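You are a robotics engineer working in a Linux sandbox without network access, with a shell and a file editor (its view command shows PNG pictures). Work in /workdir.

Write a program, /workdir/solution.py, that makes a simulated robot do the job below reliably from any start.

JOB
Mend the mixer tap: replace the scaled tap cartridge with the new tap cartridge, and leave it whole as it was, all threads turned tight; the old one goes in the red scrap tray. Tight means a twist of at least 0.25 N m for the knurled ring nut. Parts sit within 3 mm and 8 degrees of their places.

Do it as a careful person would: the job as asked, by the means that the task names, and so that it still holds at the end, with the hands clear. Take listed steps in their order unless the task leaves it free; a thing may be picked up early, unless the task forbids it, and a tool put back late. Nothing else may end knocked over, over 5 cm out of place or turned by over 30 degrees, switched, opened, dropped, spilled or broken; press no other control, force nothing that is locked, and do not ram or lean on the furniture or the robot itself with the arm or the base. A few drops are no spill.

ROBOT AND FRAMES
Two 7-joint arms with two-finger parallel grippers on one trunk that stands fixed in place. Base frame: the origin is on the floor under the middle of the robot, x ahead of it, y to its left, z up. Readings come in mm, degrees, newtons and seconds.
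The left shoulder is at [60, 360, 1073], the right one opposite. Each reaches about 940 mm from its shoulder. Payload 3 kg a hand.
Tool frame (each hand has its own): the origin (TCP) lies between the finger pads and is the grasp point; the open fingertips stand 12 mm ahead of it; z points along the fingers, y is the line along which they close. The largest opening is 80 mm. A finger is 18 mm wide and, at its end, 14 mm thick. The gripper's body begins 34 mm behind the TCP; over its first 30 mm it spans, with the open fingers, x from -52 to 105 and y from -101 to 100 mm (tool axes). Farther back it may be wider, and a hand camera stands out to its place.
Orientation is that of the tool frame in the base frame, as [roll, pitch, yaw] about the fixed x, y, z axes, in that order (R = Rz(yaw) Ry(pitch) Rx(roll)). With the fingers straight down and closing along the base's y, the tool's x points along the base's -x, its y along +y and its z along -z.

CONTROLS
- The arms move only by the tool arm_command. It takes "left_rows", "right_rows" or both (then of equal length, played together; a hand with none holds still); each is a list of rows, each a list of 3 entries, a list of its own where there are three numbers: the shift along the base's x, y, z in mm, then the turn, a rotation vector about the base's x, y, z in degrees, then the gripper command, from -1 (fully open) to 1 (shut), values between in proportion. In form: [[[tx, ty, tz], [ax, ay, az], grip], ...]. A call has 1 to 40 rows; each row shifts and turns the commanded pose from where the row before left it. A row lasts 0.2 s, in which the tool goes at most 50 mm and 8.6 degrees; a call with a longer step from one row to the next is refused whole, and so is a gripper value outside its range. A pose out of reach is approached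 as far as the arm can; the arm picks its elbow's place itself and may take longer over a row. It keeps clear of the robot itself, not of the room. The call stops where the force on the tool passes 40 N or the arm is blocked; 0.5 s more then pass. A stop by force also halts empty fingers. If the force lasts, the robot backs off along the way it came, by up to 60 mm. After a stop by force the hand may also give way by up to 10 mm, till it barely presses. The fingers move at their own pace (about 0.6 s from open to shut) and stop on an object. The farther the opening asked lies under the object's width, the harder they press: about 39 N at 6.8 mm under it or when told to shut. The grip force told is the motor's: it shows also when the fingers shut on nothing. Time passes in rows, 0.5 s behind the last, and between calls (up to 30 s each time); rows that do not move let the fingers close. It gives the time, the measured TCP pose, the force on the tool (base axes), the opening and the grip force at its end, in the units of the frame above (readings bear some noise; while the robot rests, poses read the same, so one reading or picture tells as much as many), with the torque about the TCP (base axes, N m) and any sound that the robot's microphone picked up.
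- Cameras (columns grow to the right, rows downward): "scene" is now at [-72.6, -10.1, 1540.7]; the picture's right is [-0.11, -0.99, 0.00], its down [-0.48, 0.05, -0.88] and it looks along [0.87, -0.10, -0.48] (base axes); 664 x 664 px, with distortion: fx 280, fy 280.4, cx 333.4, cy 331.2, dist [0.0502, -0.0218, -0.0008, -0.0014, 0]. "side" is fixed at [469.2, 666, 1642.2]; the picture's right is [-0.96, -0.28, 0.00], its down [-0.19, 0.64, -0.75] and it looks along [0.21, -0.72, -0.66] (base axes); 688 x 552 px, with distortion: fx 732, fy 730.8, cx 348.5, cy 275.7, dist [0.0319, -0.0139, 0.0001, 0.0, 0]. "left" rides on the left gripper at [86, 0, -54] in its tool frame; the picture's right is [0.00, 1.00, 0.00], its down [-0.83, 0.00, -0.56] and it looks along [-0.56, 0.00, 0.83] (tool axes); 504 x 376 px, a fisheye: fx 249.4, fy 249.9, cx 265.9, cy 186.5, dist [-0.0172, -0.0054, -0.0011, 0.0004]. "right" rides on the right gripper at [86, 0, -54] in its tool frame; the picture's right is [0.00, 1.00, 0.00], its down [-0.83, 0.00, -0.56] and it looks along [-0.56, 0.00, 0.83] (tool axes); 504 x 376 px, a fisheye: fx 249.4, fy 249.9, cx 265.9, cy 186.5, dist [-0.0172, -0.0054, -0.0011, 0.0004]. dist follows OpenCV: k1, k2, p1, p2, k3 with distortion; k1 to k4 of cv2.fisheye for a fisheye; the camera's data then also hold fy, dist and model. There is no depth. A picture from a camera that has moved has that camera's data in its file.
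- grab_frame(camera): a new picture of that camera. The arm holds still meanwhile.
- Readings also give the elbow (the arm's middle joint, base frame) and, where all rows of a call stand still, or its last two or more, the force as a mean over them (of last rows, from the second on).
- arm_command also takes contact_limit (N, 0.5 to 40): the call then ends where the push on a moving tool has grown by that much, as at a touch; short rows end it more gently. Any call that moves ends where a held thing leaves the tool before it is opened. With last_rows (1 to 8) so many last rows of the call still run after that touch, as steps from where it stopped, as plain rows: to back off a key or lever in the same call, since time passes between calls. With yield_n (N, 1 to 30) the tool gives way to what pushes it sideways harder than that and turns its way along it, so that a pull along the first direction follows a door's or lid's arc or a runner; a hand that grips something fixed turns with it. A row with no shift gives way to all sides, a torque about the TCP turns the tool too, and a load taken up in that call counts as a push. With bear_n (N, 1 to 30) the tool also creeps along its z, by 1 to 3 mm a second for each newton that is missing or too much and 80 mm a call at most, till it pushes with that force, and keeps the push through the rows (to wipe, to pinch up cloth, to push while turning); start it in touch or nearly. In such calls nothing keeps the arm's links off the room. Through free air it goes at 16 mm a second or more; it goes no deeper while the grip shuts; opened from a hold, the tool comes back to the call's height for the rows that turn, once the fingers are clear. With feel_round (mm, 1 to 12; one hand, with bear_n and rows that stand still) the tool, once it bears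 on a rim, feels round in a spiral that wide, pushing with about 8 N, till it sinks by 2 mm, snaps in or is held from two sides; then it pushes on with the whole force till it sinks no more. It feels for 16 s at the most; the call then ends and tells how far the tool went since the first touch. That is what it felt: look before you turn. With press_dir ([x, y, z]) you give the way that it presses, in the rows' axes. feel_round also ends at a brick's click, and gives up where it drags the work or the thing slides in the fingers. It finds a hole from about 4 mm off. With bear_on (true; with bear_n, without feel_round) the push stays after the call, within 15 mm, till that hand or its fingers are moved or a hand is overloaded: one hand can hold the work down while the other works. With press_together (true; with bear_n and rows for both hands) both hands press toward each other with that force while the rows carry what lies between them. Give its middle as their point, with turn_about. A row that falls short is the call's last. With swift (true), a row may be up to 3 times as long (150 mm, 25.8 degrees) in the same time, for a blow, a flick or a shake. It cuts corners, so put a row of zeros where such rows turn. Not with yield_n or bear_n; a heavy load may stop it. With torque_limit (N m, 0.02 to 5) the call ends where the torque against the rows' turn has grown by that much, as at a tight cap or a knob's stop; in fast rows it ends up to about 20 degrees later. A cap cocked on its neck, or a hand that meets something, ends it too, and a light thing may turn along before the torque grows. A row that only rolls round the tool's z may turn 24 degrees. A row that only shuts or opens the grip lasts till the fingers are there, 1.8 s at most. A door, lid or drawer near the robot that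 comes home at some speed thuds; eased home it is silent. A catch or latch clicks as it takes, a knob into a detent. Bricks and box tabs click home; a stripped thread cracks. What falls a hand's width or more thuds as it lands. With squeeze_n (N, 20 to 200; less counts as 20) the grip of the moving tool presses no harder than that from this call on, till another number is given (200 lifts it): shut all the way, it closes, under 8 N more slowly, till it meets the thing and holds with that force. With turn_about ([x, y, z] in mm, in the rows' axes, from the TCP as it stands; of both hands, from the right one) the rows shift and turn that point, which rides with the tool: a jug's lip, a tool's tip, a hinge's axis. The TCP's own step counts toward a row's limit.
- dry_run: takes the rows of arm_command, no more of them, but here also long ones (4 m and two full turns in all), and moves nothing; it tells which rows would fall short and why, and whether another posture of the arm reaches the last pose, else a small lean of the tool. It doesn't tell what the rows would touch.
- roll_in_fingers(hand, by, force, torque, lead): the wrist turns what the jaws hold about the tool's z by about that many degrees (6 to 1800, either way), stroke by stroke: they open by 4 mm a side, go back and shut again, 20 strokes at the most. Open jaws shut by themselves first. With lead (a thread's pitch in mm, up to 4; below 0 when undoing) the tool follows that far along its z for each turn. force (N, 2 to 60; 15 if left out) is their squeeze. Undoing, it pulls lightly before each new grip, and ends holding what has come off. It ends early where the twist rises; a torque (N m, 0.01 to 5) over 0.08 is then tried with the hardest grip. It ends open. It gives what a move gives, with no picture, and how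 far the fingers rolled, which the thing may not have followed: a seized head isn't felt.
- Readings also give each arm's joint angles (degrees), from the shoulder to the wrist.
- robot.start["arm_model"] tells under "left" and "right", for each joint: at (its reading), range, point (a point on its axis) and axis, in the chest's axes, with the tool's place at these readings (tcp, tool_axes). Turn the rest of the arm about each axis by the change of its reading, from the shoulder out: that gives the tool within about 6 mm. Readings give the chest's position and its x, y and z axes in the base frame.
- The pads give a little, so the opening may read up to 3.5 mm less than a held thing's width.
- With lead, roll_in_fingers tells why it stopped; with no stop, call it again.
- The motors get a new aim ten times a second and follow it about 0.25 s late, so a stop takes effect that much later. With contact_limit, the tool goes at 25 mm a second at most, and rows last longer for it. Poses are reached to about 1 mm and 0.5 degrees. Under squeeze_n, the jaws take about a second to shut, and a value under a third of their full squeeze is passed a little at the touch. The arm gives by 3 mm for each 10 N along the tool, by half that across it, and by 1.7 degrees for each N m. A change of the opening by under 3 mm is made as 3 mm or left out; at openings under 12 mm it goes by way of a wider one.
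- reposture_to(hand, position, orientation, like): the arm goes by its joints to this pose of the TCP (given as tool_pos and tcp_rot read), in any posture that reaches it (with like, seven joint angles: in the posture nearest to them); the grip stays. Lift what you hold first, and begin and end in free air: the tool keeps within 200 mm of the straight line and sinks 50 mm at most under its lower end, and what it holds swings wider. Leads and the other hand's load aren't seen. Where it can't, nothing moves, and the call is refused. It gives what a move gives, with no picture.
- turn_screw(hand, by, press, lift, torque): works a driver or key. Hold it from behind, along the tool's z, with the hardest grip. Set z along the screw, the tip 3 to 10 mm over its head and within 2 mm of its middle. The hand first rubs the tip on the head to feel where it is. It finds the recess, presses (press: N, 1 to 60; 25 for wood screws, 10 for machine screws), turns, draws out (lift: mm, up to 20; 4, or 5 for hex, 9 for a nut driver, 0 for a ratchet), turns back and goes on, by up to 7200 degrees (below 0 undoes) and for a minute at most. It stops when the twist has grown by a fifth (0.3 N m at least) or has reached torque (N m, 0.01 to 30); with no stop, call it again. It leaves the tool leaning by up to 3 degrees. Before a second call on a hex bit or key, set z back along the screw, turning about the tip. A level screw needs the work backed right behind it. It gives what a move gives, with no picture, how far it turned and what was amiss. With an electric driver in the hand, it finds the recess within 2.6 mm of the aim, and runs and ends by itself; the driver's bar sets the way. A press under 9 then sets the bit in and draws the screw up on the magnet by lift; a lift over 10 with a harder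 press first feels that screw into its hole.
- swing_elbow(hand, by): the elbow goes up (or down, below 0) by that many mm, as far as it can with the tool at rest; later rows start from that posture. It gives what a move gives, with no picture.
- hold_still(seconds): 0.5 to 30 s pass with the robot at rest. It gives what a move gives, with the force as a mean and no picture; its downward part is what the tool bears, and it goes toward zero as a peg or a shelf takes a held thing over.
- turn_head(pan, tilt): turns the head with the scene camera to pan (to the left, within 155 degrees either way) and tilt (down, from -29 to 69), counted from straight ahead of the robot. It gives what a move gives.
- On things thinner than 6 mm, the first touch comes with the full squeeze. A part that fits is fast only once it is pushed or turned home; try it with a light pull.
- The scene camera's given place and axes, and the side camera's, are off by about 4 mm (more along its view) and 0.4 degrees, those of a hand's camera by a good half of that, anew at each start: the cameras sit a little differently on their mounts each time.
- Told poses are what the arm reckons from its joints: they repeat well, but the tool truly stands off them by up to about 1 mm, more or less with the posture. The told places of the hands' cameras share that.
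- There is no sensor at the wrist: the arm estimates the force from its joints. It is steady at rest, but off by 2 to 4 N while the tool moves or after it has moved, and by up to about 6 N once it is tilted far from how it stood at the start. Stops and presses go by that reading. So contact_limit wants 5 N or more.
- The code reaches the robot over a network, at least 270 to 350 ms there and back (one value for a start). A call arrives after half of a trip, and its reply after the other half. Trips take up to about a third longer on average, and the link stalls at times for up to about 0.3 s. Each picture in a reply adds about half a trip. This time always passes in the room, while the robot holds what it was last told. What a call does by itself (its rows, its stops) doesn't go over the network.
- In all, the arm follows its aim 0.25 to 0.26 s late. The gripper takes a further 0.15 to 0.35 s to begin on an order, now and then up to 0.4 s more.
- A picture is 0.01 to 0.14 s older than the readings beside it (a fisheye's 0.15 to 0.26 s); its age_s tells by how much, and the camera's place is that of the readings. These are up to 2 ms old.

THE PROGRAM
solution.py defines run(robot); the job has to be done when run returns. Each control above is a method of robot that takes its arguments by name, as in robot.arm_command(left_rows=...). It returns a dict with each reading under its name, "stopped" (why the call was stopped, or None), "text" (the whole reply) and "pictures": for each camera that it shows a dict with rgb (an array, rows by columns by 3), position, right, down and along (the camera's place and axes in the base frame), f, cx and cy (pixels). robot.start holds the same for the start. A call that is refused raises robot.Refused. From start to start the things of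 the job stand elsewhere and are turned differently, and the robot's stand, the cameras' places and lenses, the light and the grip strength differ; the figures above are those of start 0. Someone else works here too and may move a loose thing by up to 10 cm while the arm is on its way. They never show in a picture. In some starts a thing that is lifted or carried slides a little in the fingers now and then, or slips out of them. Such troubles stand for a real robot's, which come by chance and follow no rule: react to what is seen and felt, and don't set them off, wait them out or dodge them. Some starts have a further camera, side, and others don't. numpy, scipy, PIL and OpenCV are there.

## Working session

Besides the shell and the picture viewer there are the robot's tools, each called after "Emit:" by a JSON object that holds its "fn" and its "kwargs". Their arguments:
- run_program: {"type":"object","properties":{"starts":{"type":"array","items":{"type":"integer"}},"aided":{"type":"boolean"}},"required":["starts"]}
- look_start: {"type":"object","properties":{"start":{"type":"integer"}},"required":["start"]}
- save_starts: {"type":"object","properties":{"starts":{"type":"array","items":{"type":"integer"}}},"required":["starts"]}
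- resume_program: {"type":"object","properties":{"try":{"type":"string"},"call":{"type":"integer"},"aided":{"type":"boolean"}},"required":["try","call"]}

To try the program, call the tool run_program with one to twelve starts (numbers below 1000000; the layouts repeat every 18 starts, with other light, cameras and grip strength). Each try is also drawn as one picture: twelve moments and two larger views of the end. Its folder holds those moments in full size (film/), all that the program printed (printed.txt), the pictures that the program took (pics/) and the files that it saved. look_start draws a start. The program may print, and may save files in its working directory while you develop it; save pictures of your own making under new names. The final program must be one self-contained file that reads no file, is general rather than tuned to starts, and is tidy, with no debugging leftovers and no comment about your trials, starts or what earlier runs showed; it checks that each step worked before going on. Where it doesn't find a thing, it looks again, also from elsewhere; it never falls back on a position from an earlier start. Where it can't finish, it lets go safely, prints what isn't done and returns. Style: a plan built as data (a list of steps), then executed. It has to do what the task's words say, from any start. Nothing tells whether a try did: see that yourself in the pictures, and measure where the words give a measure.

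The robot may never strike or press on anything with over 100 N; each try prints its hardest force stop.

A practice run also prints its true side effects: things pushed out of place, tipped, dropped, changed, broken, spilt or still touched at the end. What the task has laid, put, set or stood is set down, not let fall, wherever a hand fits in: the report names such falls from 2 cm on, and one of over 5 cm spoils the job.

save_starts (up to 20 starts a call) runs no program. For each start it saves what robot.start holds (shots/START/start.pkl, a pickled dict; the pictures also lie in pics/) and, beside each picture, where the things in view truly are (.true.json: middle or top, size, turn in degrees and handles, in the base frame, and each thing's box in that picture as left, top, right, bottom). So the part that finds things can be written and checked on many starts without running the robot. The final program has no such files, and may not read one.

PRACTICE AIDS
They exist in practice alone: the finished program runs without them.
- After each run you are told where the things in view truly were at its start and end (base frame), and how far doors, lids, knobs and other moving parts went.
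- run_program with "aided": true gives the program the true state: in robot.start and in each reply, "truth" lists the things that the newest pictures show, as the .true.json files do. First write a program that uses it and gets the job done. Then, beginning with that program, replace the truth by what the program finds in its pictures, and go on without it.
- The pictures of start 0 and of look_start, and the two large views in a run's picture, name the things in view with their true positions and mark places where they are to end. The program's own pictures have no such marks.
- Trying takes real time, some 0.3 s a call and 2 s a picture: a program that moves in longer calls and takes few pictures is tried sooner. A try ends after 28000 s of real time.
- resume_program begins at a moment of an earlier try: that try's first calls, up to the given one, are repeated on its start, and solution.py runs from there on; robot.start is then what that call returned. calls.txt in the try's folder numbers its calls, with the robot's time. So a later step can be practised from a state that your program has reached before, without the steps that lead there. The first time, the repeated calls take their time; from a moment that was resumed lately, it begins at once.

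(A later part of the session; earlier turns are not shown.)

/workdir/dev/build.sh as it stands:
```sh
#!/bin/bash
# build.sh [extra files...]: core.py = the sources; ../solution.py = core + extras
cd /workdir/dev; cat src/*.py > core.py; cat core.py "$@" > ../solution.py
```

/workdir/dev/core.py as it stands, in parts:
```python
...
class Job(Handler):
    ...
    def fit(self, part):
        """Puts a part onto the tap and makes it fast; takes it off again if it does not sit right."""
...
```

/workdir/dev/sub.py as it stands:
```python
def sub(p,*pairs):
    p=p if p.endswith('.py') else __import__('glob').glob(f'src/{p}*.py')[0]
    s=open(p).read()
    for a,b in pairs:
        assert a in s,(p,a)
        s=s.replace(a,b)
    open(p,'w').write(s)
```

View /workdir/dev/m.png

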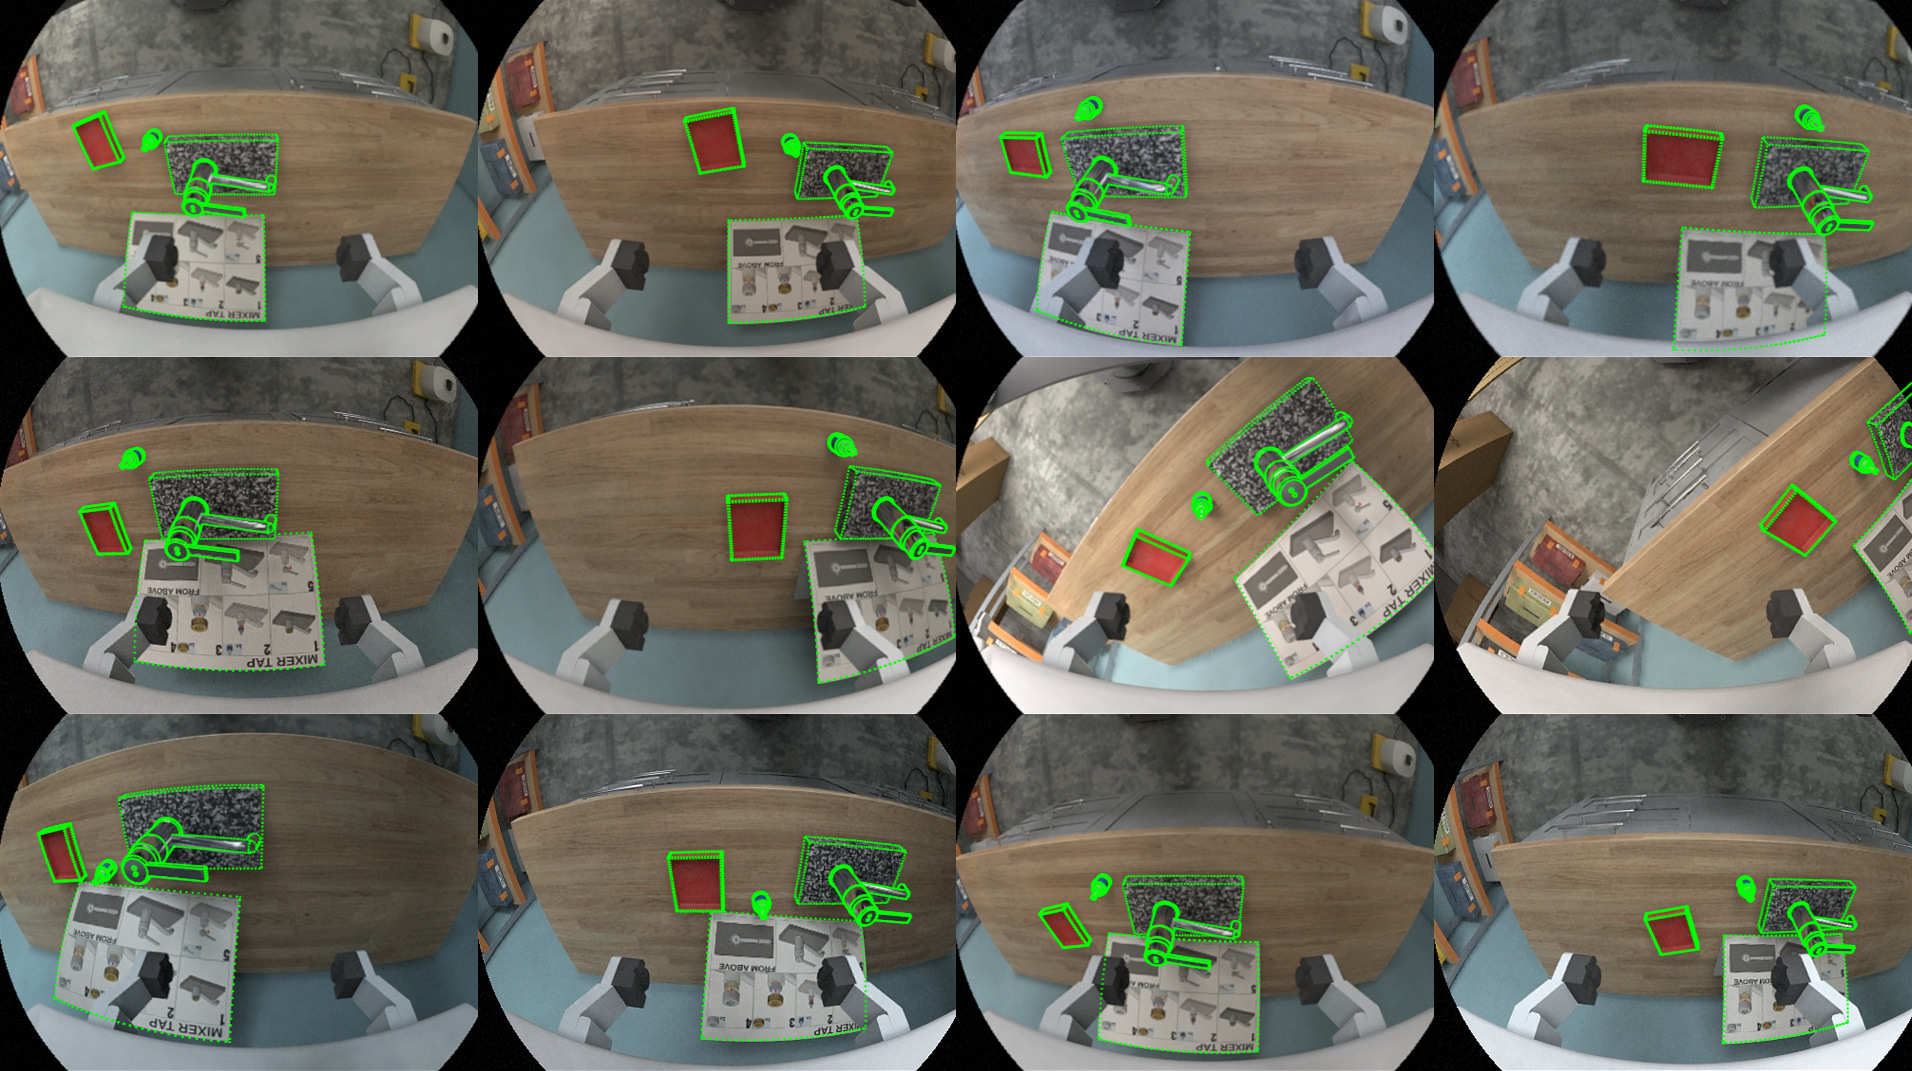

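```bash
cd /workdir/dev; python - <<'E'
from sub import sub
sub('40',("key=lambda fit: -fit.quality), evidences","key=lambda fit: -fit.score * abs(fit.quality)), evidences"))
E
./build.sh debug.py
```

```text
(no output)
```

Emit:
{"fn": "run_program", "kwargs": {"starts": [0,10], "aided": true}}

```text
start 0: the program ran to its end; ended at 957 s after 332 calls; force stops 0; side effects: none; picture: runs/019_start0/film.png
truly, at the start (base frame, mm): new tap cartridge middle [621.0, 25.0, 945.0], turned -126.0 degrees; tap dome middle [698.0, 150.0, 1036.0], turned -90.0 degrees; tap lever middle [698.0, 189.0, 1077.0], turned -90.0 degrees; tray top [622.0, -149.0, 914.0], turned -79.0 degrees
truly, at the end (base frame, mm): new tap cartridge middle [697.0, 149.0, 1041.0], turned -90.0 degrees; knurled ring nut middle [703.0, 241.0, 955.0], turned -4.0 degrees; tap dome middle [818.0, 430.0, 927.0], turned -90.0 degrees; tap lever middle [710.0, 450.0, 930.0], turned -90.0 degrees; scaled tap cartridge middle [621.0, -150.0, 949.0], turned -90.0 degrees; tray top [622.0, -149.0, 914.0], turned -79.0 degrees
truly, parts that move: top left new kitchen units drawer slides from 0 (shut) to 475 (open) mm: 0 at the start, 0 to 0 on the way, 0 at the end; second left new kitchen units drawer slides from 0 (shut) to 475 (open) mm: 0 at the start, 0 to 0 on the way, 0 at the end; top right new kitchen units drawer slides from 0 (shut) to 475 (open) mm: 0 at the start, 0 to 0 on the way, 0 at the end; second right new kitchen units drawer slides from 0 (shut) to 475 (open) mm: 0 at the start, 0 to 0 on the way, 0 at the end
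find the tap and the things around it
measure where the tap stands
pull off the lever
pull off the dome
unscrew the ring nut
  setback: the ring nut slipped
put the scaled cartridge into the tray
  setback: the scaled cartridge is not where it was
  setback: the left arm fell short
  setback: the left arm fell short
seat the new cartridge
screw the ring nut tight
  setback: the ring nut is not where it was
  setback: there is no way to move the ring nut
  setback: there is no way to move the ring nut
  setback: there is no way to move the ring nut
  setback: there is no way to move the ring nut
  setback: there is no way to move the ring nut
  setback: there is no way to move the ring nut
  setback: there is no way to move the ring nut
  setback: there is no way to move the ring nut
  setback: there is no way to move the ring nut
  setback: there is no way to move the ring nut
  setback: there is no way to move the ring nut
Stopping, as there were too many setbacks. Not done: screw the ring nut tight; push the dome on; push the lever on; clear the hands.

start 10: the program ran to its end; ended at 724 s after 264 calls; force stops 0; side effects: none; picture: runs/019_start10/film.png
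truly, at the start (base frame, mm): new tap cartridge middle [522.0, 143.0, 945.0], turned 116.0 degrees; tap dome middle [648.0, 150.0, 1036.0], turned -90.0 degrees; tap lever middle [648.0, 189.0, 1077.0], turned -90.0 degrees; tray top [614.0, -97.0, 914.0], turned 173.0 degrees; red scrap tray middle [614.0, -97.0, 922.0], turned 173.0 degrees
truly, at the end (base frame, mm): new tap cartridge middle [647.0, 150.0, 1041.0], turned -91.0 degrees; tap dome middle [648.0, 150.0, 1036.0], turned -90.0 degrees; tap lever middle [648.0, 189.0, 1077.0], turned -90.0 degrees; scaled tap cartridge middle [613.0, -97.0, 949.0], turned -93.0 degrees; tray top [614.0, -97.0, 914.0], turned 173.0 degrees
truly, parts that move: top left new kitchen units drawer slides from 0 (shut) to 475 (open) mm: 0 at the start, 0 to 0 on the way, 0 at the end; second left new kitchen units drawer slides from 0 (shut) to 475 (open) mm: 0 at the start, 0 to 0 on the way, 0 at the end; top right new kitchen units drawer slides from 0 (shut) to 475 (open) mm: 0 at the start, 0 to 0 on the way, 0 at the end
find the tap and the things around it
measure where the tap stands
pull off the lever
pull off the dome
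unscrew the ring nut
put the scaled cartridge into the tray
  setback: the scaled cartridge is not where it was
  setback: the left arm fell short
seat the new cartridge
  setback: the new cartridge is not where it was
  setback: the new cartridge is not where it was
  setback: the new cartridge is not where it was
  setback: the new cartridge is not where it was
  setback: the new cartridge is not where it was
  setback: the new cartridge is not where it was
  setback: the new cartridge is not where it was
  setback: the new cartridge is not where it was
screw the ring nut tight
push the dome on
push the lever on
clear the hands
The tap is mended.
```

```bash
cd /workdir/runs/019_start0; grep -n "" trace.txt | sed -n '/unscrew the ring nut/,$p' | grep -v "^[0-9]*:  #[3-6][0-9] " | cut -d: -f2- | cut -c1-200 | head -190
```

```text
unscrew the ring nut
> locate ring nut:on the tap
> unscrew ring nut:on the tap
> rearrange ring nut:held
    plan_move 1 grips 42 spots 0.1s ('left', 'w', 46.5, 'grasp', array([ 0. ,  0. , 16.5]), 'picktilt 0', array([800. , 538. , 927.1]), 'tilt 0', 'stance', 0, 'cost 33')
  > carry ring nut:held
    #63 t164 l n28  [744.8, 325.2, 1046.1] yaw 47.3 tilt 0.4 F [1.2, -2.0, -0.4] Tz -0.25 w 0.0 STOP the held thing left the tool; the comman 
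  setback: the ring nut slipped
> recover
> locate ring nut:lost
    fit flat q 1.12 s 71 ring nut [761.5 298.7 954.1] tilt 0 yaw -180.0 | TRUE#67 [761.0, 299.0, 955.0] tilt 0 yaw 1.0
  > inspect ring nut:lost
    #68 t179 l n21  [760.1, 298.6, 1029.7] yaw 45.2 tilt 0.2 F [-0.6, -1.9, -0.6] Tz -0.15 w 79.8  
    #70 t186 l n29  [763.1, 298.0, 1029.2] yaw -150.1 tilt 0.2 F [1.2, -0.4, -0.9] Tz -0.07 w 79.8  
      fit flat q 1.09 s 133 ring nut [761.3 299.  954.1] tilt 0 yaw -180.0 | TRUE#71 [761.0, 299.0, 955.0] tilt 0 yaw 1.0
      fit flat q 1.09 s 133 ring nut [761.3 299.  954.1] tilt 0 yaw -180.0 | TRUE#71 [761.0, 299.0, 955.0] tilt 0 yaw 1.0
  < inspect True ring nut [761.3 299.  954.1] tilt 0 yaw -180.0 | TRUE#71 [761.0, 299.0, 955.0] tilt 0 yaw 1.0 loose
put the scaled cartridge into the tray
> locate scaled cartridge:on the tap
> locate tray:glimpsed
  > inspect tray:glimpsed
    #72 t195 l n24  [621.7, -147.8, 1042.6] yaw -150.1 tilt 0.3 F [0.3, -2.5, -1.5] Tz -0.19 w 79.8  
    #74 t201 l n23  [622.0, -150.0, 1043.3] yaw -0.0 tilt 0.1 F [0.8, -1.2, -1.7] Tz 0.0 w 79.8  
      fit flat q 1.20 s 1081 tray [ 621.7 -149.6  923.1] tilt 0 yaw -78.9 | TRUE#75 None tilt None yaw -79.0
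  < inspect True tray [ 621.7 -149.6  923.1] tilt 0 yaw -78.9 | TRUE#75 None tilt None yaw -79.0 loose
  plan_move 379 grips 9 spots 0.2s ('left', 'w', 23.8, 'grasp', array([ 0. ,  0. , 50.5]), 'picktilt 0', array([ 621.7, -149.6,  965.1]), 'tilt 0', 'stance', 0, 'cost 0')
> carry scaled cartridge:on the tap
  > pick scaled cartridge:on the tap
    #76 t210 l n23  [698.2, 147.8, 1101.7] yaw -150.3 tilt 0.2 F [0.3, -1.6, -0.3] Tz -0.16 w 50.0  
    #77 t214 l n12 {'contact_limit': 8} [698.1, 148.9, 1057.4] yaw -149.8 tilt 0.3 F [0.1, -2.0, -1.2] Tz -0.08 w 50.0  
    #78 t216 l n1  [698.1, 149.4, 1057.5] yaw -149.9 tilt 0.3 F [-0.6, -0.7, -0.1] Tz -0.12 w 22.4  
    #79 t219 l n12 {'contact_limit': 40} [698.0, 149.4, 1081.2] yaw -149.9 tilt 0.2 F [0.4, -2.6, -0.2] Tz -0.13 w 22.4  
  #80 t224 l n24  [622.0, -149.7, 994.7] yaw -149.8 tilt 0.3 F [-1.6, -0.9, -1.7] Tz -0.09 w 22.4  
  > confirm tray:loose
      refine q 1.06 s 362 [-0.7 -0.1  0. ] [ 0.  -0.  -0.1]
  < confirm None tray [ 621.7 -149.6  923.1] tilt 0 yaw -78.9 | TRUE#81 None tilt None yaw -79.0 loose
  #82 t228 l n11 {'contact_limit': 6} [621.7, -150.0, 965.6] yaw -150.2 tilt 0.1 F [0.2, -0.6, 1.7] Tz 0.05 w 22.4  
  #83 t229 l n1  [621.7, -150.3, 964.2] yaw -150.2 tilt 0.1 F [0.6, -1.8, 0.7] Tz 0.04 w 49.3  
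  #84 t231 l n4  [621.8, -149.8, 1009.3] yaw -150.2 tilt 0.1 F [0.2, -0.9, 0.0] Tz -0.09 w 49.3  
  > confirm scaled cartridge:loose
      refine q 0.25 s 15 [-0.1 -0.   0. ] [0. 0. 0.]
  setback: the scaled cartridge is not where it was
> recover
  #86 t233 l n4  [621.1, -149.4, 1053.2] yaw -150.2 tilt 0.1 F [0.8, -0.3, -1.8] Tz -0.06 w 49.3  
> locate scaled cartridge:glimpsed
  > inspect scaled cartridge:glimpsed
    #87 t236 l n5  [622.5, -150.3, 1024.9] yaw -150.2 tilt 0.1 F [0.2, -2.5, -1.6] Tz -0.09 w 80.1  
    #89 t240 l n18  [620.7, -150.8, 1025.1] yaw -44.7 tilt 0.4 F [0.0, -1.4, -0.8] Tz 0.08 w 80.1  
      fit flat q 0.40 s 45 scaled cartridge [ 621.9 -150.1  949.6] tilt 0 yaw -180.0 | TRUE#90 [621.0, -150.0, 949.0] tilt 0 yaw -90.0
      fit flat q -0.33 s -4 scaled cartridge [-1113.3    86.6   928.1] tilt 90 yaw 68.4 | TRUE#90 [621.0, -150.0, 949.0] tilt 0 yaw -90.0
      fit lean q 0.41 s 45 scaled cartridge [ 622. -150.  950.] tilt 1 yaw 166.2 | TRUE#90 [621.0, -150.0, 949.0] tilt 0 yaw -90.0
  < inspect False scaled cartridge [ 621.7 -149.9  949.6] tilt 0 yaw -90.2 | TRUE#90 [621.0, -150.0, 949.0] tilt 0 yaw -90.0 glimpsed
  #91 t247 l n6  [621.8, -149.6, 1080.4] yaw -45.1 tilt 0.3 F [0.6, -0.9, -0.4] Tz 0.06 w 80.1  
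    fit flat q 0.52 s 29 scaled cartridge [ 622.2 -150.2  949.6] tilt 0 yaw -180.0 | TRUE#92 [621.0, -150.0, 949.0] tilt 0 yaw -90.0
    fit flat q 0.00 s 0 scaled cartridge [ 898.1 -192.1  945.6] tilt 0 yaw -180.0 | TRUE#92 [621.0, -150.0, 949.0] tilt 0 yaw -90.0
    fit flat q -0.28 s -1 scaled cartridge [1304.1  601.9  961.1] tilt 90 yaw -156.5 | TRUE#92 [621.0, -150.0, 949.0] tilt 0 yaw -90.0
  > inspect scaled cartridge:lost
    #93 t252 l n7  [622.4, -150.4, 1024.4] yaw -60.2 tilt 0.1 F [1.3, -1.5, 0.0] Tz -0.17 w 80.1  
    #95 t256 l n16  [622.6, -150.0, 1024.5] yaw -149.7 tilt 0.1 F [-0.4, -1.5, -1.3] Tz 0.05 w 80.1  
      fit flat q 0.41 s 46 scaled cartridge [ 622.  -150.   949.6] tilt 0 yaw -180.0 | TRUE#96 [621.0, -150.0, 949.0] tilt 0 yaw -90.0
      fit flat q -0.33 s -4 scaled cartridge [-829.3  123.9  928.1] tilt 90 yaw 59.5 | TRUE#96 [621.0, -150.0, 949.0] tilt 0 yaw -90.0
      fit lean q 0.43 s 48 scaled cartridge [ 621.9 -150.1  949.5] tilt 1 yaw 4.2 | TRUE#96 [621.0, -150.0, 949.0] tilt 0 yaw -90.0
  < inspect False scaled cartridge [ 621.7 -149.9  949.6] tilt 0 yaw -90.2 | TRUE#96 [621.0, -150.0, 949.0] tilt 0 yaw -90.0 lost
  #97 t264 l n10  [663.4, -76.4, 1058.5] yaw -120.1 tilt 30.1 F [0.5, -3.1, -0.7] Tz -0.08 w 80.1  
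    fit flat q 0.09 s 4 scaled cartridge [621.8  23.4 945.6] tilt 0 yaw -180.0 | TRUE#98 [621.0, -150.0, 949.0] tilt 0 yaw -90.0
  #99 t269 l n15  [560.5, -140.6, 1057.9] yaw -45.2 tilt 30.0 F [-0.6, -0.9, 0.2] Tz 0.01 w 80.1  
    fit flat q 0.38 s 24 scaled cartridge [ 623.1 -150.9  949.6] tilt 0 yaw -180.0 | TRUE#100 [621.0, -150.0, 949.0] tilt 0 yaw -90.0
  #101 t275 l n16  [619.3, -18.5, 1125.5] yaw -119.8 tilt 0.2 F [-0.3, -0.8, 0.1] Tz -0.06 w 80.1  
    fit flat q 0.20 s 13 scaled cartridge [ 621.5 -149.4  949.6] tilt 0 yaw -180.0 | TRUE#102 [621.0, -150.0, 949.0] tilt 0 yaw -90.0
    fit flat q -0.43 s -26 scaled cartridge [771.2 -62.9 928.1] tilt 90 yaw 166.0 | TRUE#102 [621.0, -150.0, 949.0] tilt 0 yaw -90.0
    fit flat q 0.28 s 11 scaled cartridge [621.9  24.6 945.6] tilt 0 yaw -180.0 | TRUE#102 [621.0, -150.0, 949.0] tilt 0 yaw -90.0
  > inspect scaled cartridge:lost
    #103 t279 l n8  [621.9, 24.2, 1020.8] yaw -135.1 tilt 0.4 F [1.7, -1.4, -1.7] Tz -0.28 w 80.1  
    #105 t285 l n20  [622.3, 24.2, 1019.8] yaw -14.7 tilt 0.1 F [-0.1, -1.4, 0.0] Tz -0.01 w 80.1  
      fit flat q 0.09 s 8 scaled cartridge [621.6  24.6 945.6] tilt 0 yaw -180.0 | TRUE#106 [621.0, -150.0, 949.0] tilt 0 yaw -90.0
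      fit flat q 0.18 s 12 scaled cartridge [ 622.  -149.7  949.6] tilt 0 yaw -180.0 | TRUE#106 [621.0, -150.0, 949.0] tilt 0 yaw -90.0
      fit flat q 0.00 s 0 scaled cartridge [1262.7  218.2  959. ] tilt 90 yaw -134.4 | TRUE#106 [621.0, -150.0, 949.0] tilt 0 yaw -90.0
      fit lean q 0.11 s 9 scaled cartridge [621.6  24.6 945.2] tilt 0 yaw -165.6 | TRUE#106 [621.0, -150.0, 949.0] tilt 0 yaw -90.0
  < inspect False scaled cartridge [ 621.7 -149.9  949.6] tilt 0 yaw -90.2 | TRUE#106 [621.0, -150.0, 949.0] tilt 0 yaw -90.0 lost
  #107 t294 l n12  [696.0, -172.7, 1097.0] yaw -15.2 tilt 30.0 F [-0.2, -0.7, -0.6] Tz -0.07 w 80.1  
    fit flat q 0.00 s 0 scaled cartridge [827.8 509.9 928.1] tilt 90 yaw -38.1 | TRUE#108 [621.0, -150.0, 949.0] tilt 0 yaw -90.0
  #109 t298 l n10  [724.5, 56.0, 1097.3] yaw -44.9 tilt 29.9 F [-1.5, -1.6, -0.7] Tz 0.06 w 80.1  
    fit flat q -0.16 s 8 scaled cartridge [ 815.9 -282.9  928.1] tilt 90 yaw -1.4 | TRUE#110 [621.0, -150.0, 949.0] tilt 0 yaw -90.0
    fit flat q 0.17 s 7 scaled cartridge [622.6  24.8 945.6] tilt 0 yaw -180.0 | TRUE#110 [621.0, -150.0, 949.0] tilt 0 yaw -90.0
  #111 t305 l n25  [526.6, -325.8, 1096.0] yaw 150.1 tilt 29.7 F [0.1, -0.3, -0.7] Tz -0.01 w 80.1  
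    fit flat q 0.20 s 13 scaled cartridge [ 622.  -150.3  949.6] tilt 0 yaw -180.0 | TRUE#112 [621.0, -150.0, 949.0] tilt 0 yaw -90.0
    fit flat q 0.03 s 15 scaled cartridge [ 979.  -116.3  928.1] tilt 90 yaw -86.4 | TRUE#112 [621.0, -150.0, 949.0] tilt 0 yaw -90.0
  #113 t315 l n36  [389.5, 360.0, 1356.9] yaw -0.4 tilt 0.1 F [0.9, -1.8, -0.4] Tz -0.26 w 80.1  
  #114 t320 r n22  [800.7, -379.8, 1080.4] yaw 90.1 tilt 0.2 F [0.3, -0.2, 0.8] Tz -0.08 w 80.1  
    fit flat q -0.27 s 19 scaled cartridge [ 593.6 -352.4  928.1] tilt 90 yaw 29.2 | TRUE#115 [621.0, -150.0, 949.0] tilt 0 yaw -90.0
    fit flat q -0.13 s -2 scaled cartridge [1120.  -499.6  928.1] tilt 90 yaw -60.1 | TRUE#115 [621.0, -150.0, 949.0] tilt 0 yaw -90.0
    fit flat q 0.01 s 0 scaled cartridge [934.1 -88.2 928.1] tilt 90 yaw -11.4 | TRUE#115 [621.0, -150.0, 949.0] tilt 0 yaw -90.0
  #116 t328 r n22  [390.0, -360.5, 1357.9] yaw 0.0 tilt 0.2 F [0.7, -0.5, 1.3] Tz -0.04 w 80.1  
  #117 t332 l n17  [620.0, 159.6, 1125.4] yaw -14.9 tilt 0.1 F [-0.1, -1.2, -0.7] Tz 0.07 w 80.1  
    fit flat q 0.04 s 3 scaled cartridge [ 621.  -148.1  949.6] tilt 0 yaw -180.0 | TRUE#118 [621.0, -150.0, 949.0] tilt 0 yaw -90.0
  #119 t339 l n22  [800.5, 159.8, 1081.1] yaw -149.9 tilt 0.1 F [-0.5, -0.4, -0.1] Tz -0.21 w 80.1  
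    fit flat q -0.12 s -7 scaled cartridge [785.7 244.7 952.4] tilt 90 yaw 147.4 | TRUE#120 [621.0, -150.0, 949.0] tilt 0 yaw -90.0
    fit flat q -0.31 s -6 scaled cartridge [723.3 -98.7 928.1] tilt 90 yaw -115.5 | TRUE#120 [621.0, -150.0, 949.0] tilt 0 yaw -90.0
    fit flat q -0.13 s -5 scaled cartridge [695.1 190.6 978.6] tilt 0 yaw -180.0 | TRUE#120 [621.0, -150.0, 949.0] tilt 0 yaw -90.0
  #121 t348 l n29  [389.9, 360.2, 1355.9] yaw -0.4 tilt 0.2 F [0.6, -0.8, -1.4] Tz 0.0 w 80.1  
  #122 t354 r n24  [897.1, -222.1, 1058.2] yaw 14.7 tilt 30.0 F [-0.5, -1.1, 2.1] Tz -0.21 w 80.1  
    fit flat q 0.08 s 29 scaled cartridge [ 992.7 -112.7  928.1] tilt 90 yaw -90.3 | TRUE#123 [621.0, -150.0, 949.0] tilt 0 yaw -90.0
    fit flat q -0.17 s -5 scaled cartridge [ 985.1 -343.9  928.1] tilt 90 yaw -170.4 | TRUE#123 [621.0, -150.0, 949.0] tilt 0 yaw -90.0
  #124 t358 r n10  [875.9, -48.5, 1096.5] yaw 14.7 tilt 30.0 F [-0.1, -0.1, 2.6] Tz -0.26 w 80.1  
    fit flat q 0.31 s 20 scaled cartridge [ 946.9 -173.2  928.1] tilt 90 yaw 164.7 | TRUE#125 [621.0, -150.0, 949.0] tilt 0 yaw -90.0
  > inspect scaled cartridge:lost
    #126 t362 r n10  [900.1, -185.8, 1012.7] yaw 15.1 tilt 29.8 F [-0.7, 0.6, 1.6] Tz -0.15 w 80.1  
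    #128 t368 r n23  [885.2, -156.6, 1038.2] yaw 165.3 tilt 29.9 F [-1.1, -1.5, 0.5] Tz -0.07 w 80.1  
      fit flat q -0.06 s 38 scaled cartridge [ 989.6 -116.9  928.1] tilt 90 yaw -98.2 | TRUE#129 [621.0, -150.0, 949.0] tilt 0 yaw -90.0
      fit flat q -0.07 s 38 scaled cartridge [ 989.6 -116.9  928.1] tilt 90 yaw -98.2 | TRUE#129 [621.0, -150.0, 949.0] tilt 0 yaw -90.0
      fit lean q 0.09 s 48 scaled cartridge [1008.1 -106.8  921. ] tilt 93 yaw -114.5 | TRUE#129 [621.0, -150.0, 949.0] tilt 0 yaw -90.0
  < inspect False scaled cartridge [ 621.7 -149.9  949.6] tilt 0 yaw -90.2 | TRUE#129 [621.0, -150.0, 949.0] tilt 0 yaw -90.0 lost
  #130 t378 r n18  [619.3, -559.3, 1081.4] yaw 105.1 tilt 0.1 F [-0.4, -0.9, 0.8] Tz 0.05 w 80.1  
  #132 t383 r n22  [887.7, -327.0, 1096.3] yaw -30.2 tilt 30.1 F [-1.1, -0.7, 1.8] Tz -0.12 w 80.1  
    fit flat q 0.06 s 22 scaled cartridge [1009.2 -115.8  928.1] tilt 90 yaw -103.5 | TRUE#133 [621.0, -150.0, 949.0] tilt 0 yaw -90.0
  #134 t388 r n12  [727.1, -517.6, 1058.3] yaw -30.3 tilt 30.1 F [-1.4, 0.7, 2.6] Tz -0.11 w 80.1  
  #136 t393 r n20  [389.2, -360.2, 1358.0] yaw 0.1 tilt 0.1 F [-1.3, 0.7, 1.4] Tz -0.14 w 80.1  
  #137 t399 l n25  [897.4, 182.0, 1057.7] yaw -14.9 tilt 30.1 F [-0.8, -1.9, 0.3] Tz 0.0 w 80.1  
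  #139 t403 l n13  [619.8, 339.8, 1080.5] yaw 14.8 tilt 0.1 F [1.1, -2.0, 0.0] Tz -0.06 w 80.1  
    fit flat q -0.13 s -2 scaled cartridge [743.5 282.9 978.6] tilt 0 yaw -180.0 | TRUE#135 [621.0, -150.0, 949.0] tilt 0 yaw -90.0
    fit flat q -0.14 s -7 scaled cartridge [697.1 201.5 961.1] tilt 90 yaw 69.3 | TRUE#135 [621.0, -150.0, 949.0] tilt 0 yaw -90.0
  #141 t410 l n18  [800.5, 339.6, 1080.4] yaw -89.5 tilt 0.1 F [0.2, -0.8, -0.4] Tz -0.12 w 80.1  
    fit flat q 0.29 s 28 scaled cartridge [1030.6  265.4  928.1] tilt 90 yaw -153.8 | TRUE#142 [621.0, -150.0, 949.0] tilt 0 yaw -90.0
    fit flat q -0.22 s 2 scaled cartridge [618.6 365.2 928.1] tilt 90 yaw 100.5 | TRUE#142 [621.0, -150.0, 949.0] tilt 0 yaw -90.0
    fit flat q 0.14 s 6 scaled cartridge [817.5 429.1 945.6] tilt 0 yaw -180.0 | TRUE#142 [621.0, -150.0, 949.0] tilt 0 yaw -90.0
  > inspect scaled cartridge:lost
    #143 t416 l n17  [917.5, 265.5, 1123.4] yaw -0.4 tilt 29.8 F [0.3, -1.2, 0.0] Tz -0.08 w 80.1  
    #145 t423 l n27  [918.0, 265.0, 1123.1] yaw -179.9 tilt 29.8 F [-0.1, -1.8, 1.3] Tz 0.11 w 80.1  
      fit flat q 0.00 s 0 scaled cartridge [979.1 214.8 945.6] tilt 0 yaw -180.0 | TRUE#142 [621.0, -150.0, 949.0] tilt 0 yaw -90.0
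      fit flat q -0.26 s -4 scaled cartridge [815.  339.  928.1] tilt 90 yaw 60.0 | TRUE#142 [621.0, -150.0, 949.0] tilt 0 yaw -90.0
      fit flat q -0.35 s -11 scaled cartridge [1164.1 1383.7  928.1] tilt 90 yaw -69.0 | TRUE#142 [621.0, -150.0, 949.0] tilt 0 yaw -90.0
      fit lean q 0.00 s 0 scaled cartridge [978.9 222.  931.3] tilt 62 yaw -152.8 | TRUE#142 [621.0, -150.0, 949.0] tilt 0 yaw -90.0
  < inspect False scaled cartridge [ 621.7 -149.9  949.6] tilt 0 yaw -90.2 | TRUE#142 [621.0, -150.0, 949.0] tilt 0 yaw -90.0 lost
  #147 t435 l n32  [389.1, 360.7, 1356.3] yaw 0.0 tilt 0.2 F [-0.2, -2.4, -0.5] Tz -0.08 w 80.1  
  #148 t440 r n23  [886.8, -505.9, 1097.2] yaw -29.9 tilt 29.8 F [0.5, 1.1, 2.1] Tz -0.19 w 80.1  
  #150 t446 r n23  [390.2, -360.2, 1358.2] yaw -0.2 tilt 0.2 F [0.7, 0.1, 0.2] Tz -0.31 w 80.1  
  #151 t452 l n23  [898.2, 318.1, 1057.5] yaw 14.7 tilt 30.2 F [0.7, -0.4, 0.0] Tz 0.07 w 80.1  
  #153 t456 l n14  [619.8, 519.8, 1080.6] yaw 15.1 tilt 0.1 F [0.6, -1.3, 0.4] Tz 0.01 w 80.1  
    fit flat q -0.10 s 6 scaled cartridge [634.5 259.3 961.1] tilt 90 yaw 153.4 | TRUE#142 [621.0, -150.0, 949.0] tilt 0 yaw -90.0
  #155 t462 l n18  [800.4, 519.4, 1081.0] yaw -90.0 tilt 0.0 F [0.3, -0.9, 0.8] Tz -0.02 w 80.1  
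    fit flat q -0.17 s -4 scaled cartridge [637.9 602.7 928.1] tilt 90 yaw -14.5 | TRUE#142 [621.0, -150.0, 949.0] tilt 0 yaw -90.0
    fit flat q -0.10 s -6 scaled cartridge [738.1 271.8 961.1] tilt 90 yaw -79.2 | TRUE#142 [621.0, -150.0, 949.0] tilt 0 yaw -90.0
    fit flat q 0.22 s 3 scaled cartridge [962.8 317.3 928.1] tilt 90 yaw 124.8 | TRUE#142 [621.0, -150.0, 949.0] tilt 0 yaw -90.0
  #157 t469 l n20  [905.8, 478.1, 1057.4] yaw 29.9 tilt 30.2 F [0.1, 0.1, 0.3] Tz 0.15 w 80.1  
    fit flat q 0.10 s 28 scaled cartridge [1013.5  294.9  928.1] tilt 90 yaw -62.4 | TRUE#142 [621.0, -150.0, 949.0] tilt 0 yaw -90.0
  #159 t474 l n15  [619.7, 700.3, 1080.9] yaw 90.0 tilt 0.1 F [1.6, -2.3, 0.3] Tz -0.04 w 80.1  
  #161 t477 l n10  [801.1, 614.2, 1057.9] yaw 89.8 tilt 29.9 F [0.3, -0.4, -0.7] Tz 0.06 w 80.1  
    fit flat q -0.16 s -2 scaled cartridge [1106.4  590.2  928.1] tilt 90 yaw -65.7 | TRUE#142 [621.0, -150.0, 949.0] tilt 0 yaw -90.0
  #163 t484 l n35  [851.8, 632.1, 1058.1] yaw -51.6 tilt 26.2 F [-0.3, -0.3, 0.5] Tz -0.06 w 80.1  ['left hand out of reach, approached as far as the arm can: row 21 (row 21: joint 1 at its end (1 is 
  #164 t485 l n13  [859.7, 632.2, 1066.5] yaw -70.2 tilt 28.3 F [-0.3, -1.5, -0.7] Tz 0.07 w 80.1  ['left hand out of reach, approached as far as the arm can: row 3 (row 3: joint 1 at its end (1 is at
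  #165 t486 l n11  [862.2, 633.5, 1068.8] yaw -78.6 tilt 28.7 F [-1.2, -1.2, -1.2] Tz -0.05 w 80.1  ['left hand out of reach, approached as far as the arm can: row 2 (row 2: joint 1 at its end (1 is a
  #166 t488 l n9  [867.5, 632.5, 1076.1] yaw -95.0 tilt 30.3 F [-0.8, -2.0, -0.5] Tz 0.02 w 80.1  ['left hand out of reach, approached as far as the arm can: row 3 (row 3: joint 1 at its end (1 is at 
  setback: the left arm fell short
> recover
  #167 t489 l n3  [851.0, 617.3, 1114.5] yaw -94.9 tilt 30.3 F [-0.6, -1.8, 0.2] Tz 0.15 w 80.1  
> locate scaled cartridge:lost
  #168 t495 l n26  [621.6, -149.3, 1081.0] yaw -45.0 tilt 0.1 F [0.3, -0.4, -0.8] Tz -0.03 w 80.1  
    fit flat q 0.52 s 29 scaled cartridge [ 621.9 -150.   949.6] tilt 0 yaw -180.0 | TRUE#169 [621.0, -150.0, 949.0] tilt 0 yaw -90.0
    fit flat q -0.45 s -30 scaled cartridge [765.  -51.5 928.1] tilt 90 yaw 161.5 | TRUE#169 [621.0, -150.0, 949.0] tilt 0 yaw -90.0
  > inspect scaled cartridge:lost
    #170 t499 l n6  [622.1, -150.2, 1024.6] yaw -45.0 tilt 0.1 F [0.7, -2.2, -0.4] Tz -0.07 w 80.1  
    #172 t505 l n20  [622.2, -150.6, 1024.4] yaw -165.1 tilt 0.1 F [-1.0, -2.3, -0.3] Tz 0.01 w 80.1  
      fit flat q 0.44 s 48 scaled cartridge [ 621.9 -149.8  949.6] tilt 0 yaw -180.0 | TRUE#173 [621.0, -150.0, 949.0] tilt 0 yaw -90.0
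      fit flat q -0.08 s -6 scaled cartridge [ 802.8 -142.2  928.1] tilt 90 yaw -9.6 | TRUE#173 [621.0, -150.0, 949.0] tilt 0 yaw -90.0
      fit lean q 0.45 s 50 scaled cartridge [ 622.  -149.8  950. ] tilt 1 yaw 165.7 | TRUE#173 [621.0, -150.0, 949.0] tilt 0 yaw -90.0
  < inspect False scaled cartridge [ 621.7 -149.9  949.6] tilt 0 yaw -90.2 | TRUE#173 [621.0, -150.0, 949.0] tilt 0 yaw -90.0 lost
  #174 t512 l n11  [664.0, -75.6, 1058.3] yaw -120.0 tilt 30.3 F [-0.4, -1.4, -1.5] Tz -0.14 w 80.1  
    fit flat q 0.09 s 4 scaled cartridge [622.2  23.5 945.6] tilt 0 yaw -180.0 | TRUE#175 [621.0, -150.0, 949.0] tilt 0 yaw -90.0
  #176 t518 l n17  [547.2, -158.4, 1057.4] yaw -29.8 tilt 30.1 F [-0.7, -0.8, -0.3] Tz 0.05 w 80.1  
    fit flat q 0.34 s 22 scaled cartridge [ 623.4 -150.7  949.6] tilt 0 yaw -180.0 | TRUE#177 [621.0, -150.0, 949.0] tilt 0 yaw -90.0
  #178 t525 l n23  [618.6, -18.9, 1125.8] yaw -165.1 tilt 0.4 F [1.0, -1.4, -1.3] Tz 0.18 w 80.1  
    fit flat q 0.19 s 12 scaled cartridge [ 621.3 -149.4  949.6] tilt 0 yaw -180.0 | TRUE#179 [621.0, -150.0, 949.0] tilt 0 yaw -90.0
    fit flat q -0.11 s -1 scaled cartridge [710.9 220.2 961.1] tilt 90 yaw -61.3 | TRUE#179 [621.0, -150.0, 949.0] tilt 0 yaw -90.0
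    fit flat q -0.04 s -0 scaled cartridge [688.4 216.1 961.1] tilt 90 yaw 61.0 | TRUE#179 [621.0, -150.0, 949.0] tilt 0 yaw -90.0
  #180 t532 l n24  [697.7, -173.6, 1096.4] yaw -15.0 tilt 30.1 F [-1.1, 0.2, -1.2] Tz -0.09 w 80.1  
    fit flat q -0.33 s -4 scaled cartridge [773.7 867.9 928.1] tilt 90 yaw -9.6 | TRUE#181 [621.0, -150.0, 949.0] tilt 0 yaw -90.0
    fit flat q -0.14 s -5 scaled cartridge [ 706.9 -375.9  928.1] tilt 90 yaw -171.6 | TRUE#181 [621.0, -150.0, 949.0] tilt 0 yaw -90.0
  #182 t537 l n11  [745.8, 73.2, 1097.4] yaw -60.0 tilt 30.2 F [-0.9, -2.0, 0.5] Tz 0.08 w 80.1  
    fit flat q -0.21 s 11 scaled cartridge [ 838.6 -256.   945.6] tilt 0 yaw -180.0 | TRUE#183 [621.0, -150.0, 949.0] tilt 0 yaw -90.0
  #184 t542 l n15  [544.3, -304.6, 1096.0] yaw -45.0 tilt 29.8 F [-1.2, -1.3, -0.5] Tz 0.0 w 80.1  
    fit flat q 0.18 s 12 scaled cartridge [ 623.9 -149.9  949.6] tilt 0 yaw -180.0 | TRUE#185 [621.0, -150.0, 949.0] tilt 0 yaw -90.0
  #186 t550 l n28  [389.4, 360.5, 1357.3] yaw -0.1 tilt 0.1 F [0.6, -0.5, -1.2] Tz -0.11 w 80.1  
  #187 t555 r n22  [800.3, -379.5, 1080.7] yaw 89.9 tilt 0.1 F [-0.4, -0.3, 1.0] Tz -0.04 w 80.1  
    fit flat q -0.14 s 20 scaled cartridge [ 592.8 -385.1  928.1] tilt 90 yaw 147.3 | TRUE#188 [621.0, -150.0, 949.0] tilt 0 yaw -90.0
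    fit flat q -0.13 s -2 scaled cartridge [1136.  -488.7  928.1] tilt 90 yaw -60.0 | TRUE#188 [621.0, -150.0, 949.0] tilt 0 yaw -90.0
    fit flat q -0.02 s -1 scaled cartridge [932.4 -88.6 928.1] tilt 90 yaw -13.5 | TRUE#188 [621.0, -150.0, 949.0] tilt 0 yaw -90.0
  #189 t562 r n22  [389.6, -360.3, 1358.0] yaw 0.2 tilt 0.1 F [-1.7, -0.2, 0.7] Tz -0.15 w 80.1  
  #190 t567 l n18  [619.7, 160.5, 1079.9] yaw -0.1 tilt 0.0 F [-0.5, -1.2, -1.6] Tz -0.06 w 80.1  
    fit flat q 0.27 s 2 scaled cartridge [803.9 148.6 928.1] tilt 90 yaw 144.7 | TRUE#191 [621.0, -150.0, 949.0] tilt 0 yaw -90.0
    fit flat q -0.20 s -5 scaled cartridge [725.2 209.7 961.1] tilt 90 yaw -11.9 | TRUE#191 [621.0, -150.0, 949.0] tilt 0 yaw -90.0
```

```bash
cd /workdir/runs/019_start0; sed -n '/^screw the ring nut tight/,$p' trace.txt | cut -c1-170 | head -48; cd ../019_start10;  sed -n '/^seat the new/,$p' trace.txt | cut -c1-170 | head -36
```

```text
screw the ring nut tight
> fetch ring nut:loose
  > locate ring nut:loose
  > pick ring nut:loose
    #270 t802 l n11  [761.4, 298.9, 1004.4] yaw -15.1 tilt 0.2 F [1.8, -1.6, -0.6] Tz 0.0 w 72.8  
    > confirm ring nut:loose
        refine q -0.74 s -47 [ 5.9 -2.   0. ] [0. 0. 0.]
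  setback: the ring nut is not where it was
> recover
  #272 t804 l n4  [761.1, 298.8, 1049.9] yaw -15.0 tilt 0.2 F [0.3, -0.6, -1.5] Tz 0.06 w 72.8  
> fetch ring nut:glimpsed
  > locate ring nut:glimpsed
    > inspect ring nut:glimpsed
      #273 t808 l n12  [761.0, 299.0, 1029.0] yaw 45.2 tilt 0.2 F [1.9, -1.6, 0.8] Tz 0.04 w 79.8  
      #275 t815 l n29  [761.7, 299.1, 1028.3] yaw -150.3 tilt 0.2 F [1.1, -2.8, 0.9] Tz 0.03 w 79.8  
        fit flat q 0.46 s 43 ring nut [712.4 247.1 967. ] tilt 90 yaw 121.1 | TRUE#276 [703.0, 241.0, 955.0] tilt 0 yaw -4.0
        fit flat q 1.00 s 85 ring nut [703.2 240.8 954.1] tilt 0 yaw -180.0 | TRUE#276 [703.0, 241.0, 955.0] tilt 0 yaw -4.0
      > inspect ring nut:glimpsed
        #277 t820 l n8  [702.5, 240.9, 1052.0] yaw -134.9 tilt 0.4 F [0.6, -0.9, 0.4] Tz 0.1 w 79.8  
        #279 t824 l n15  [672.4, 295.3, 1064.1] yaw -59.8 tilt 30.2 F [-1.2, -0.8, -1.3] Tz 0.23 w 79.8  
          fit flat q 1.07 s 122 ring nut [703.1 240.2 954.1] tilt 0 yaw -180.0 | TRUE#280 [703.0, 241.0, 955.0] tilt 0 yaw -4.0
          fit flat q 1.07 s 122 ring nut [703.1 240.2 954.1] tilt 0 yaw -180.0 | TRUE#280 [703.0, 241.0, 955.0] tilt 0 yaw -4.0
      < inspect True ring nut [703.1 240.2 954.1] tilt 0 yaw -180.0 | TRUE#280 [703.0, 241.0, 955.0] tilt 0 yaw -4.0 loose
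    < inspect True ring nut [703.1 240.2 954.1] tilt 0 yaw -180.0 | TRUE#280 [703.0, 241.0, 955.0] tilt 0 yaw -4.0 loose
  > rearrange ring nut:loose
      plan_move 0 grips 45 spots 0.0s None
  setback: there is no way to move the ring nut
> recover
  #281 t829 l n3  [661.5, 315.3, 1103.4] yaw -59.9 tilt 30.1 F [-1.1, -1.8, -1.1] Tz 0.11 w 79.8  
> fetch ring nut:glimpsed
  > locate ring nut:glimpsed
    > inspect ring nut:glimpsed
      #282 t833 l n16  [702.9, 240.7, 1052.0] yaw -135.2 tilt 0.0 F [0.3, -0.2, 0.8] Tz -0.06 w 79.8  
      #284 t838 l n15  [670.7, 296.1, 1064.1] yaw -60.0 tilt 29.9 F [-0.4, -0.9, -1.1] Tz -0.08 w 79.8  
        fit flat q 1.09 s 124 ring nut [703.2 240.2 954.1] tilt 0 yaw -180.0 | TRUE#285 [703.0, 241.0, 955.0] tilt 0 yaw -4.0
        fit flat q 1.09 s 124 ring nut [703.2 240.2 954.1] tilt 0 yaw -180.0 | TRUE#285 [703.0, 241.0, 955.0] tilt 0 yaw -4.0
    < inspect True ring nut [703.2 240.2 954.1] tilt 0 yaw -180.0 | TRUE#285 [703.0, 241.0, 955.0] tilt 0 yaw -4.0 loose
  > rearrange ring nut:loose
      plan_move 0 grips 45 spots 0.0s None
  setback: there is no way to move the ring nut
> recover
  #286 t843 l n3  [660.2, 315.1, 1103.3] yaw -60.1 tilt 29.9 F [-0.3, -2.6, -1.5] Tz -0.15 w 79.8  
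> fetch ring nut:glimpsed
  > locate ring nut:glimpsed
    > inspect ring nut:glimpsed
      #287 t846 l n14  [654.4, 240.7, 1038.5] yaw 0.0 tilt 30.3 F [-1.1, -0.9, -1.4] Tz 0.14 w 79.8  
      #289 t852 l n22  [702.9, 240.1, 1051.5] yaw -134.7 tilt 0.5 F [-0.3, 0.1, -0.9] Tz -0.01 w 79.8  
        fit flat q 1.00 s 111 ring nut [703.8 240.6 954.1] tilt 0 yaw -180.0 | TRUE#290 [703.0, 241.0, 955.0] tilt 0 yaw -4.0
seat the new cartridge
> fetch new cartridge:glimpsed
  > locate new cartridge:glimpsed
    > inspect new cartridge:glimpsed
      #116 t317 l n11  [519.3, 141.4, 1018.9] yaw -164.8 tilt 0.1 F [0.1, 0.2, 0.0] Tz -0.21 w 80.1  
      #118 t323 l n18  [519.5, 141.2, 1018.4] yaw -60.2 tilt 0.2 F [-1.6, 0.8, -0.1] Tz -0.01 w 80.1  
        fit flat q 0.62 s 93 new cartridge [520.2 140.7 945.3] tilt 0 yaw -64.9 | TRUE#119 [522.0, 143.0, 945.0] tilt 0 yaw 116.0
        fit lean q 0.62 s 91 new cartridge [521.4 140.2 946.1] tilt 1 yaw 21.1 | TRUE#119 [522.0, 143.0, 945.0] tilt 0 yaw 116.0
    < inspect True new cartridge [520.2 140.7 945.3] tilt 0 yaw -64.9 | TRUE#119 [522.0, 143.0, 945.0] tilt 0 yaw 116.0 loose
  > pick new cartridge:loose
    #120 t332 l n15  [520.1, 141.2, 1005.9] yaw 25.1 tilt 0.4 F [-0.8, -0.3, -0.9] Tz -0.12 w 49.9  
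    > confirm new cartridge:loose
        refine q 0.91 s 75 [1.3 0.7 0. ] [ 0.  -0.  -0.5]
        refine q 0.96 s 78 [1.2 0.8 0. ] [0.  0.  0.7]
        refine q 1.05 s 80 [1.2 0.7 0. ] [-0.  -0.  -1.7]
        refine q 0.98 s 79 [1.4 0.6 0. ] [ 0.   0.  -5.5]
  setback: the new cartridge is not where it was
> recover
  #122 t334 l n4  [520.2, 140.7, 1051.1] yaw 25.1 tilt 0.3 F [-1.1, -0.1, 0.6] Tz -0.14 w 49.9  
> fetch new cartridge:loose
  > locate new cartridge:loose
  > pick new cartridge:loose
    #123 t340 l n26  [522.5, 143.3, 1005.1] yaw -141.7 tilt 0.1 F [0.0, -0.1, 1.0] Tz -0.1 w 49.9  
    > confirm new cartridge:loose
        refine q 0.31 s 26 [-1.7 -0.8  0. ] [0.  0.  2.2]
        refine q 0.14 s 12 [-1.8 -0.9  0. ] [-0.  -0.   0.5]
        refine q 0.25 s 19 [-1.8 -0.9  0. ] [ 0.  -0.   0.3]
        refine q 0.22 s 17 [-1.9 -0.9  0. ] [ 0.  -0.  -1.7]
  setback: the new cartridge is not where it was
> recover
  #125 t343 l n4  [522.0, 142.4, 1050.3] yaw -141.6 tilt 0.2 F [-0.1, -0.8, 0.7] Tz -0.21 w 49.9  
> fetch new cartridge:glimpsed
  > locate new cartridge:glimpsed
    > inspect new cartridge:glimpsed
      #126 t345 l n5  [523.3, 142.3, 1020.8] yaw -135.0 tilt 0.1 F [-0.5, 0.9, 1.4] Tz -0.09 w 80.1  
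      #128 t351 l n21  [523.8, 142.8, 1020.1] yaw -0.2 tilt 0.1 F [-0.4, 0.8, -0.1] Tz -0.15 w 80.1  
```

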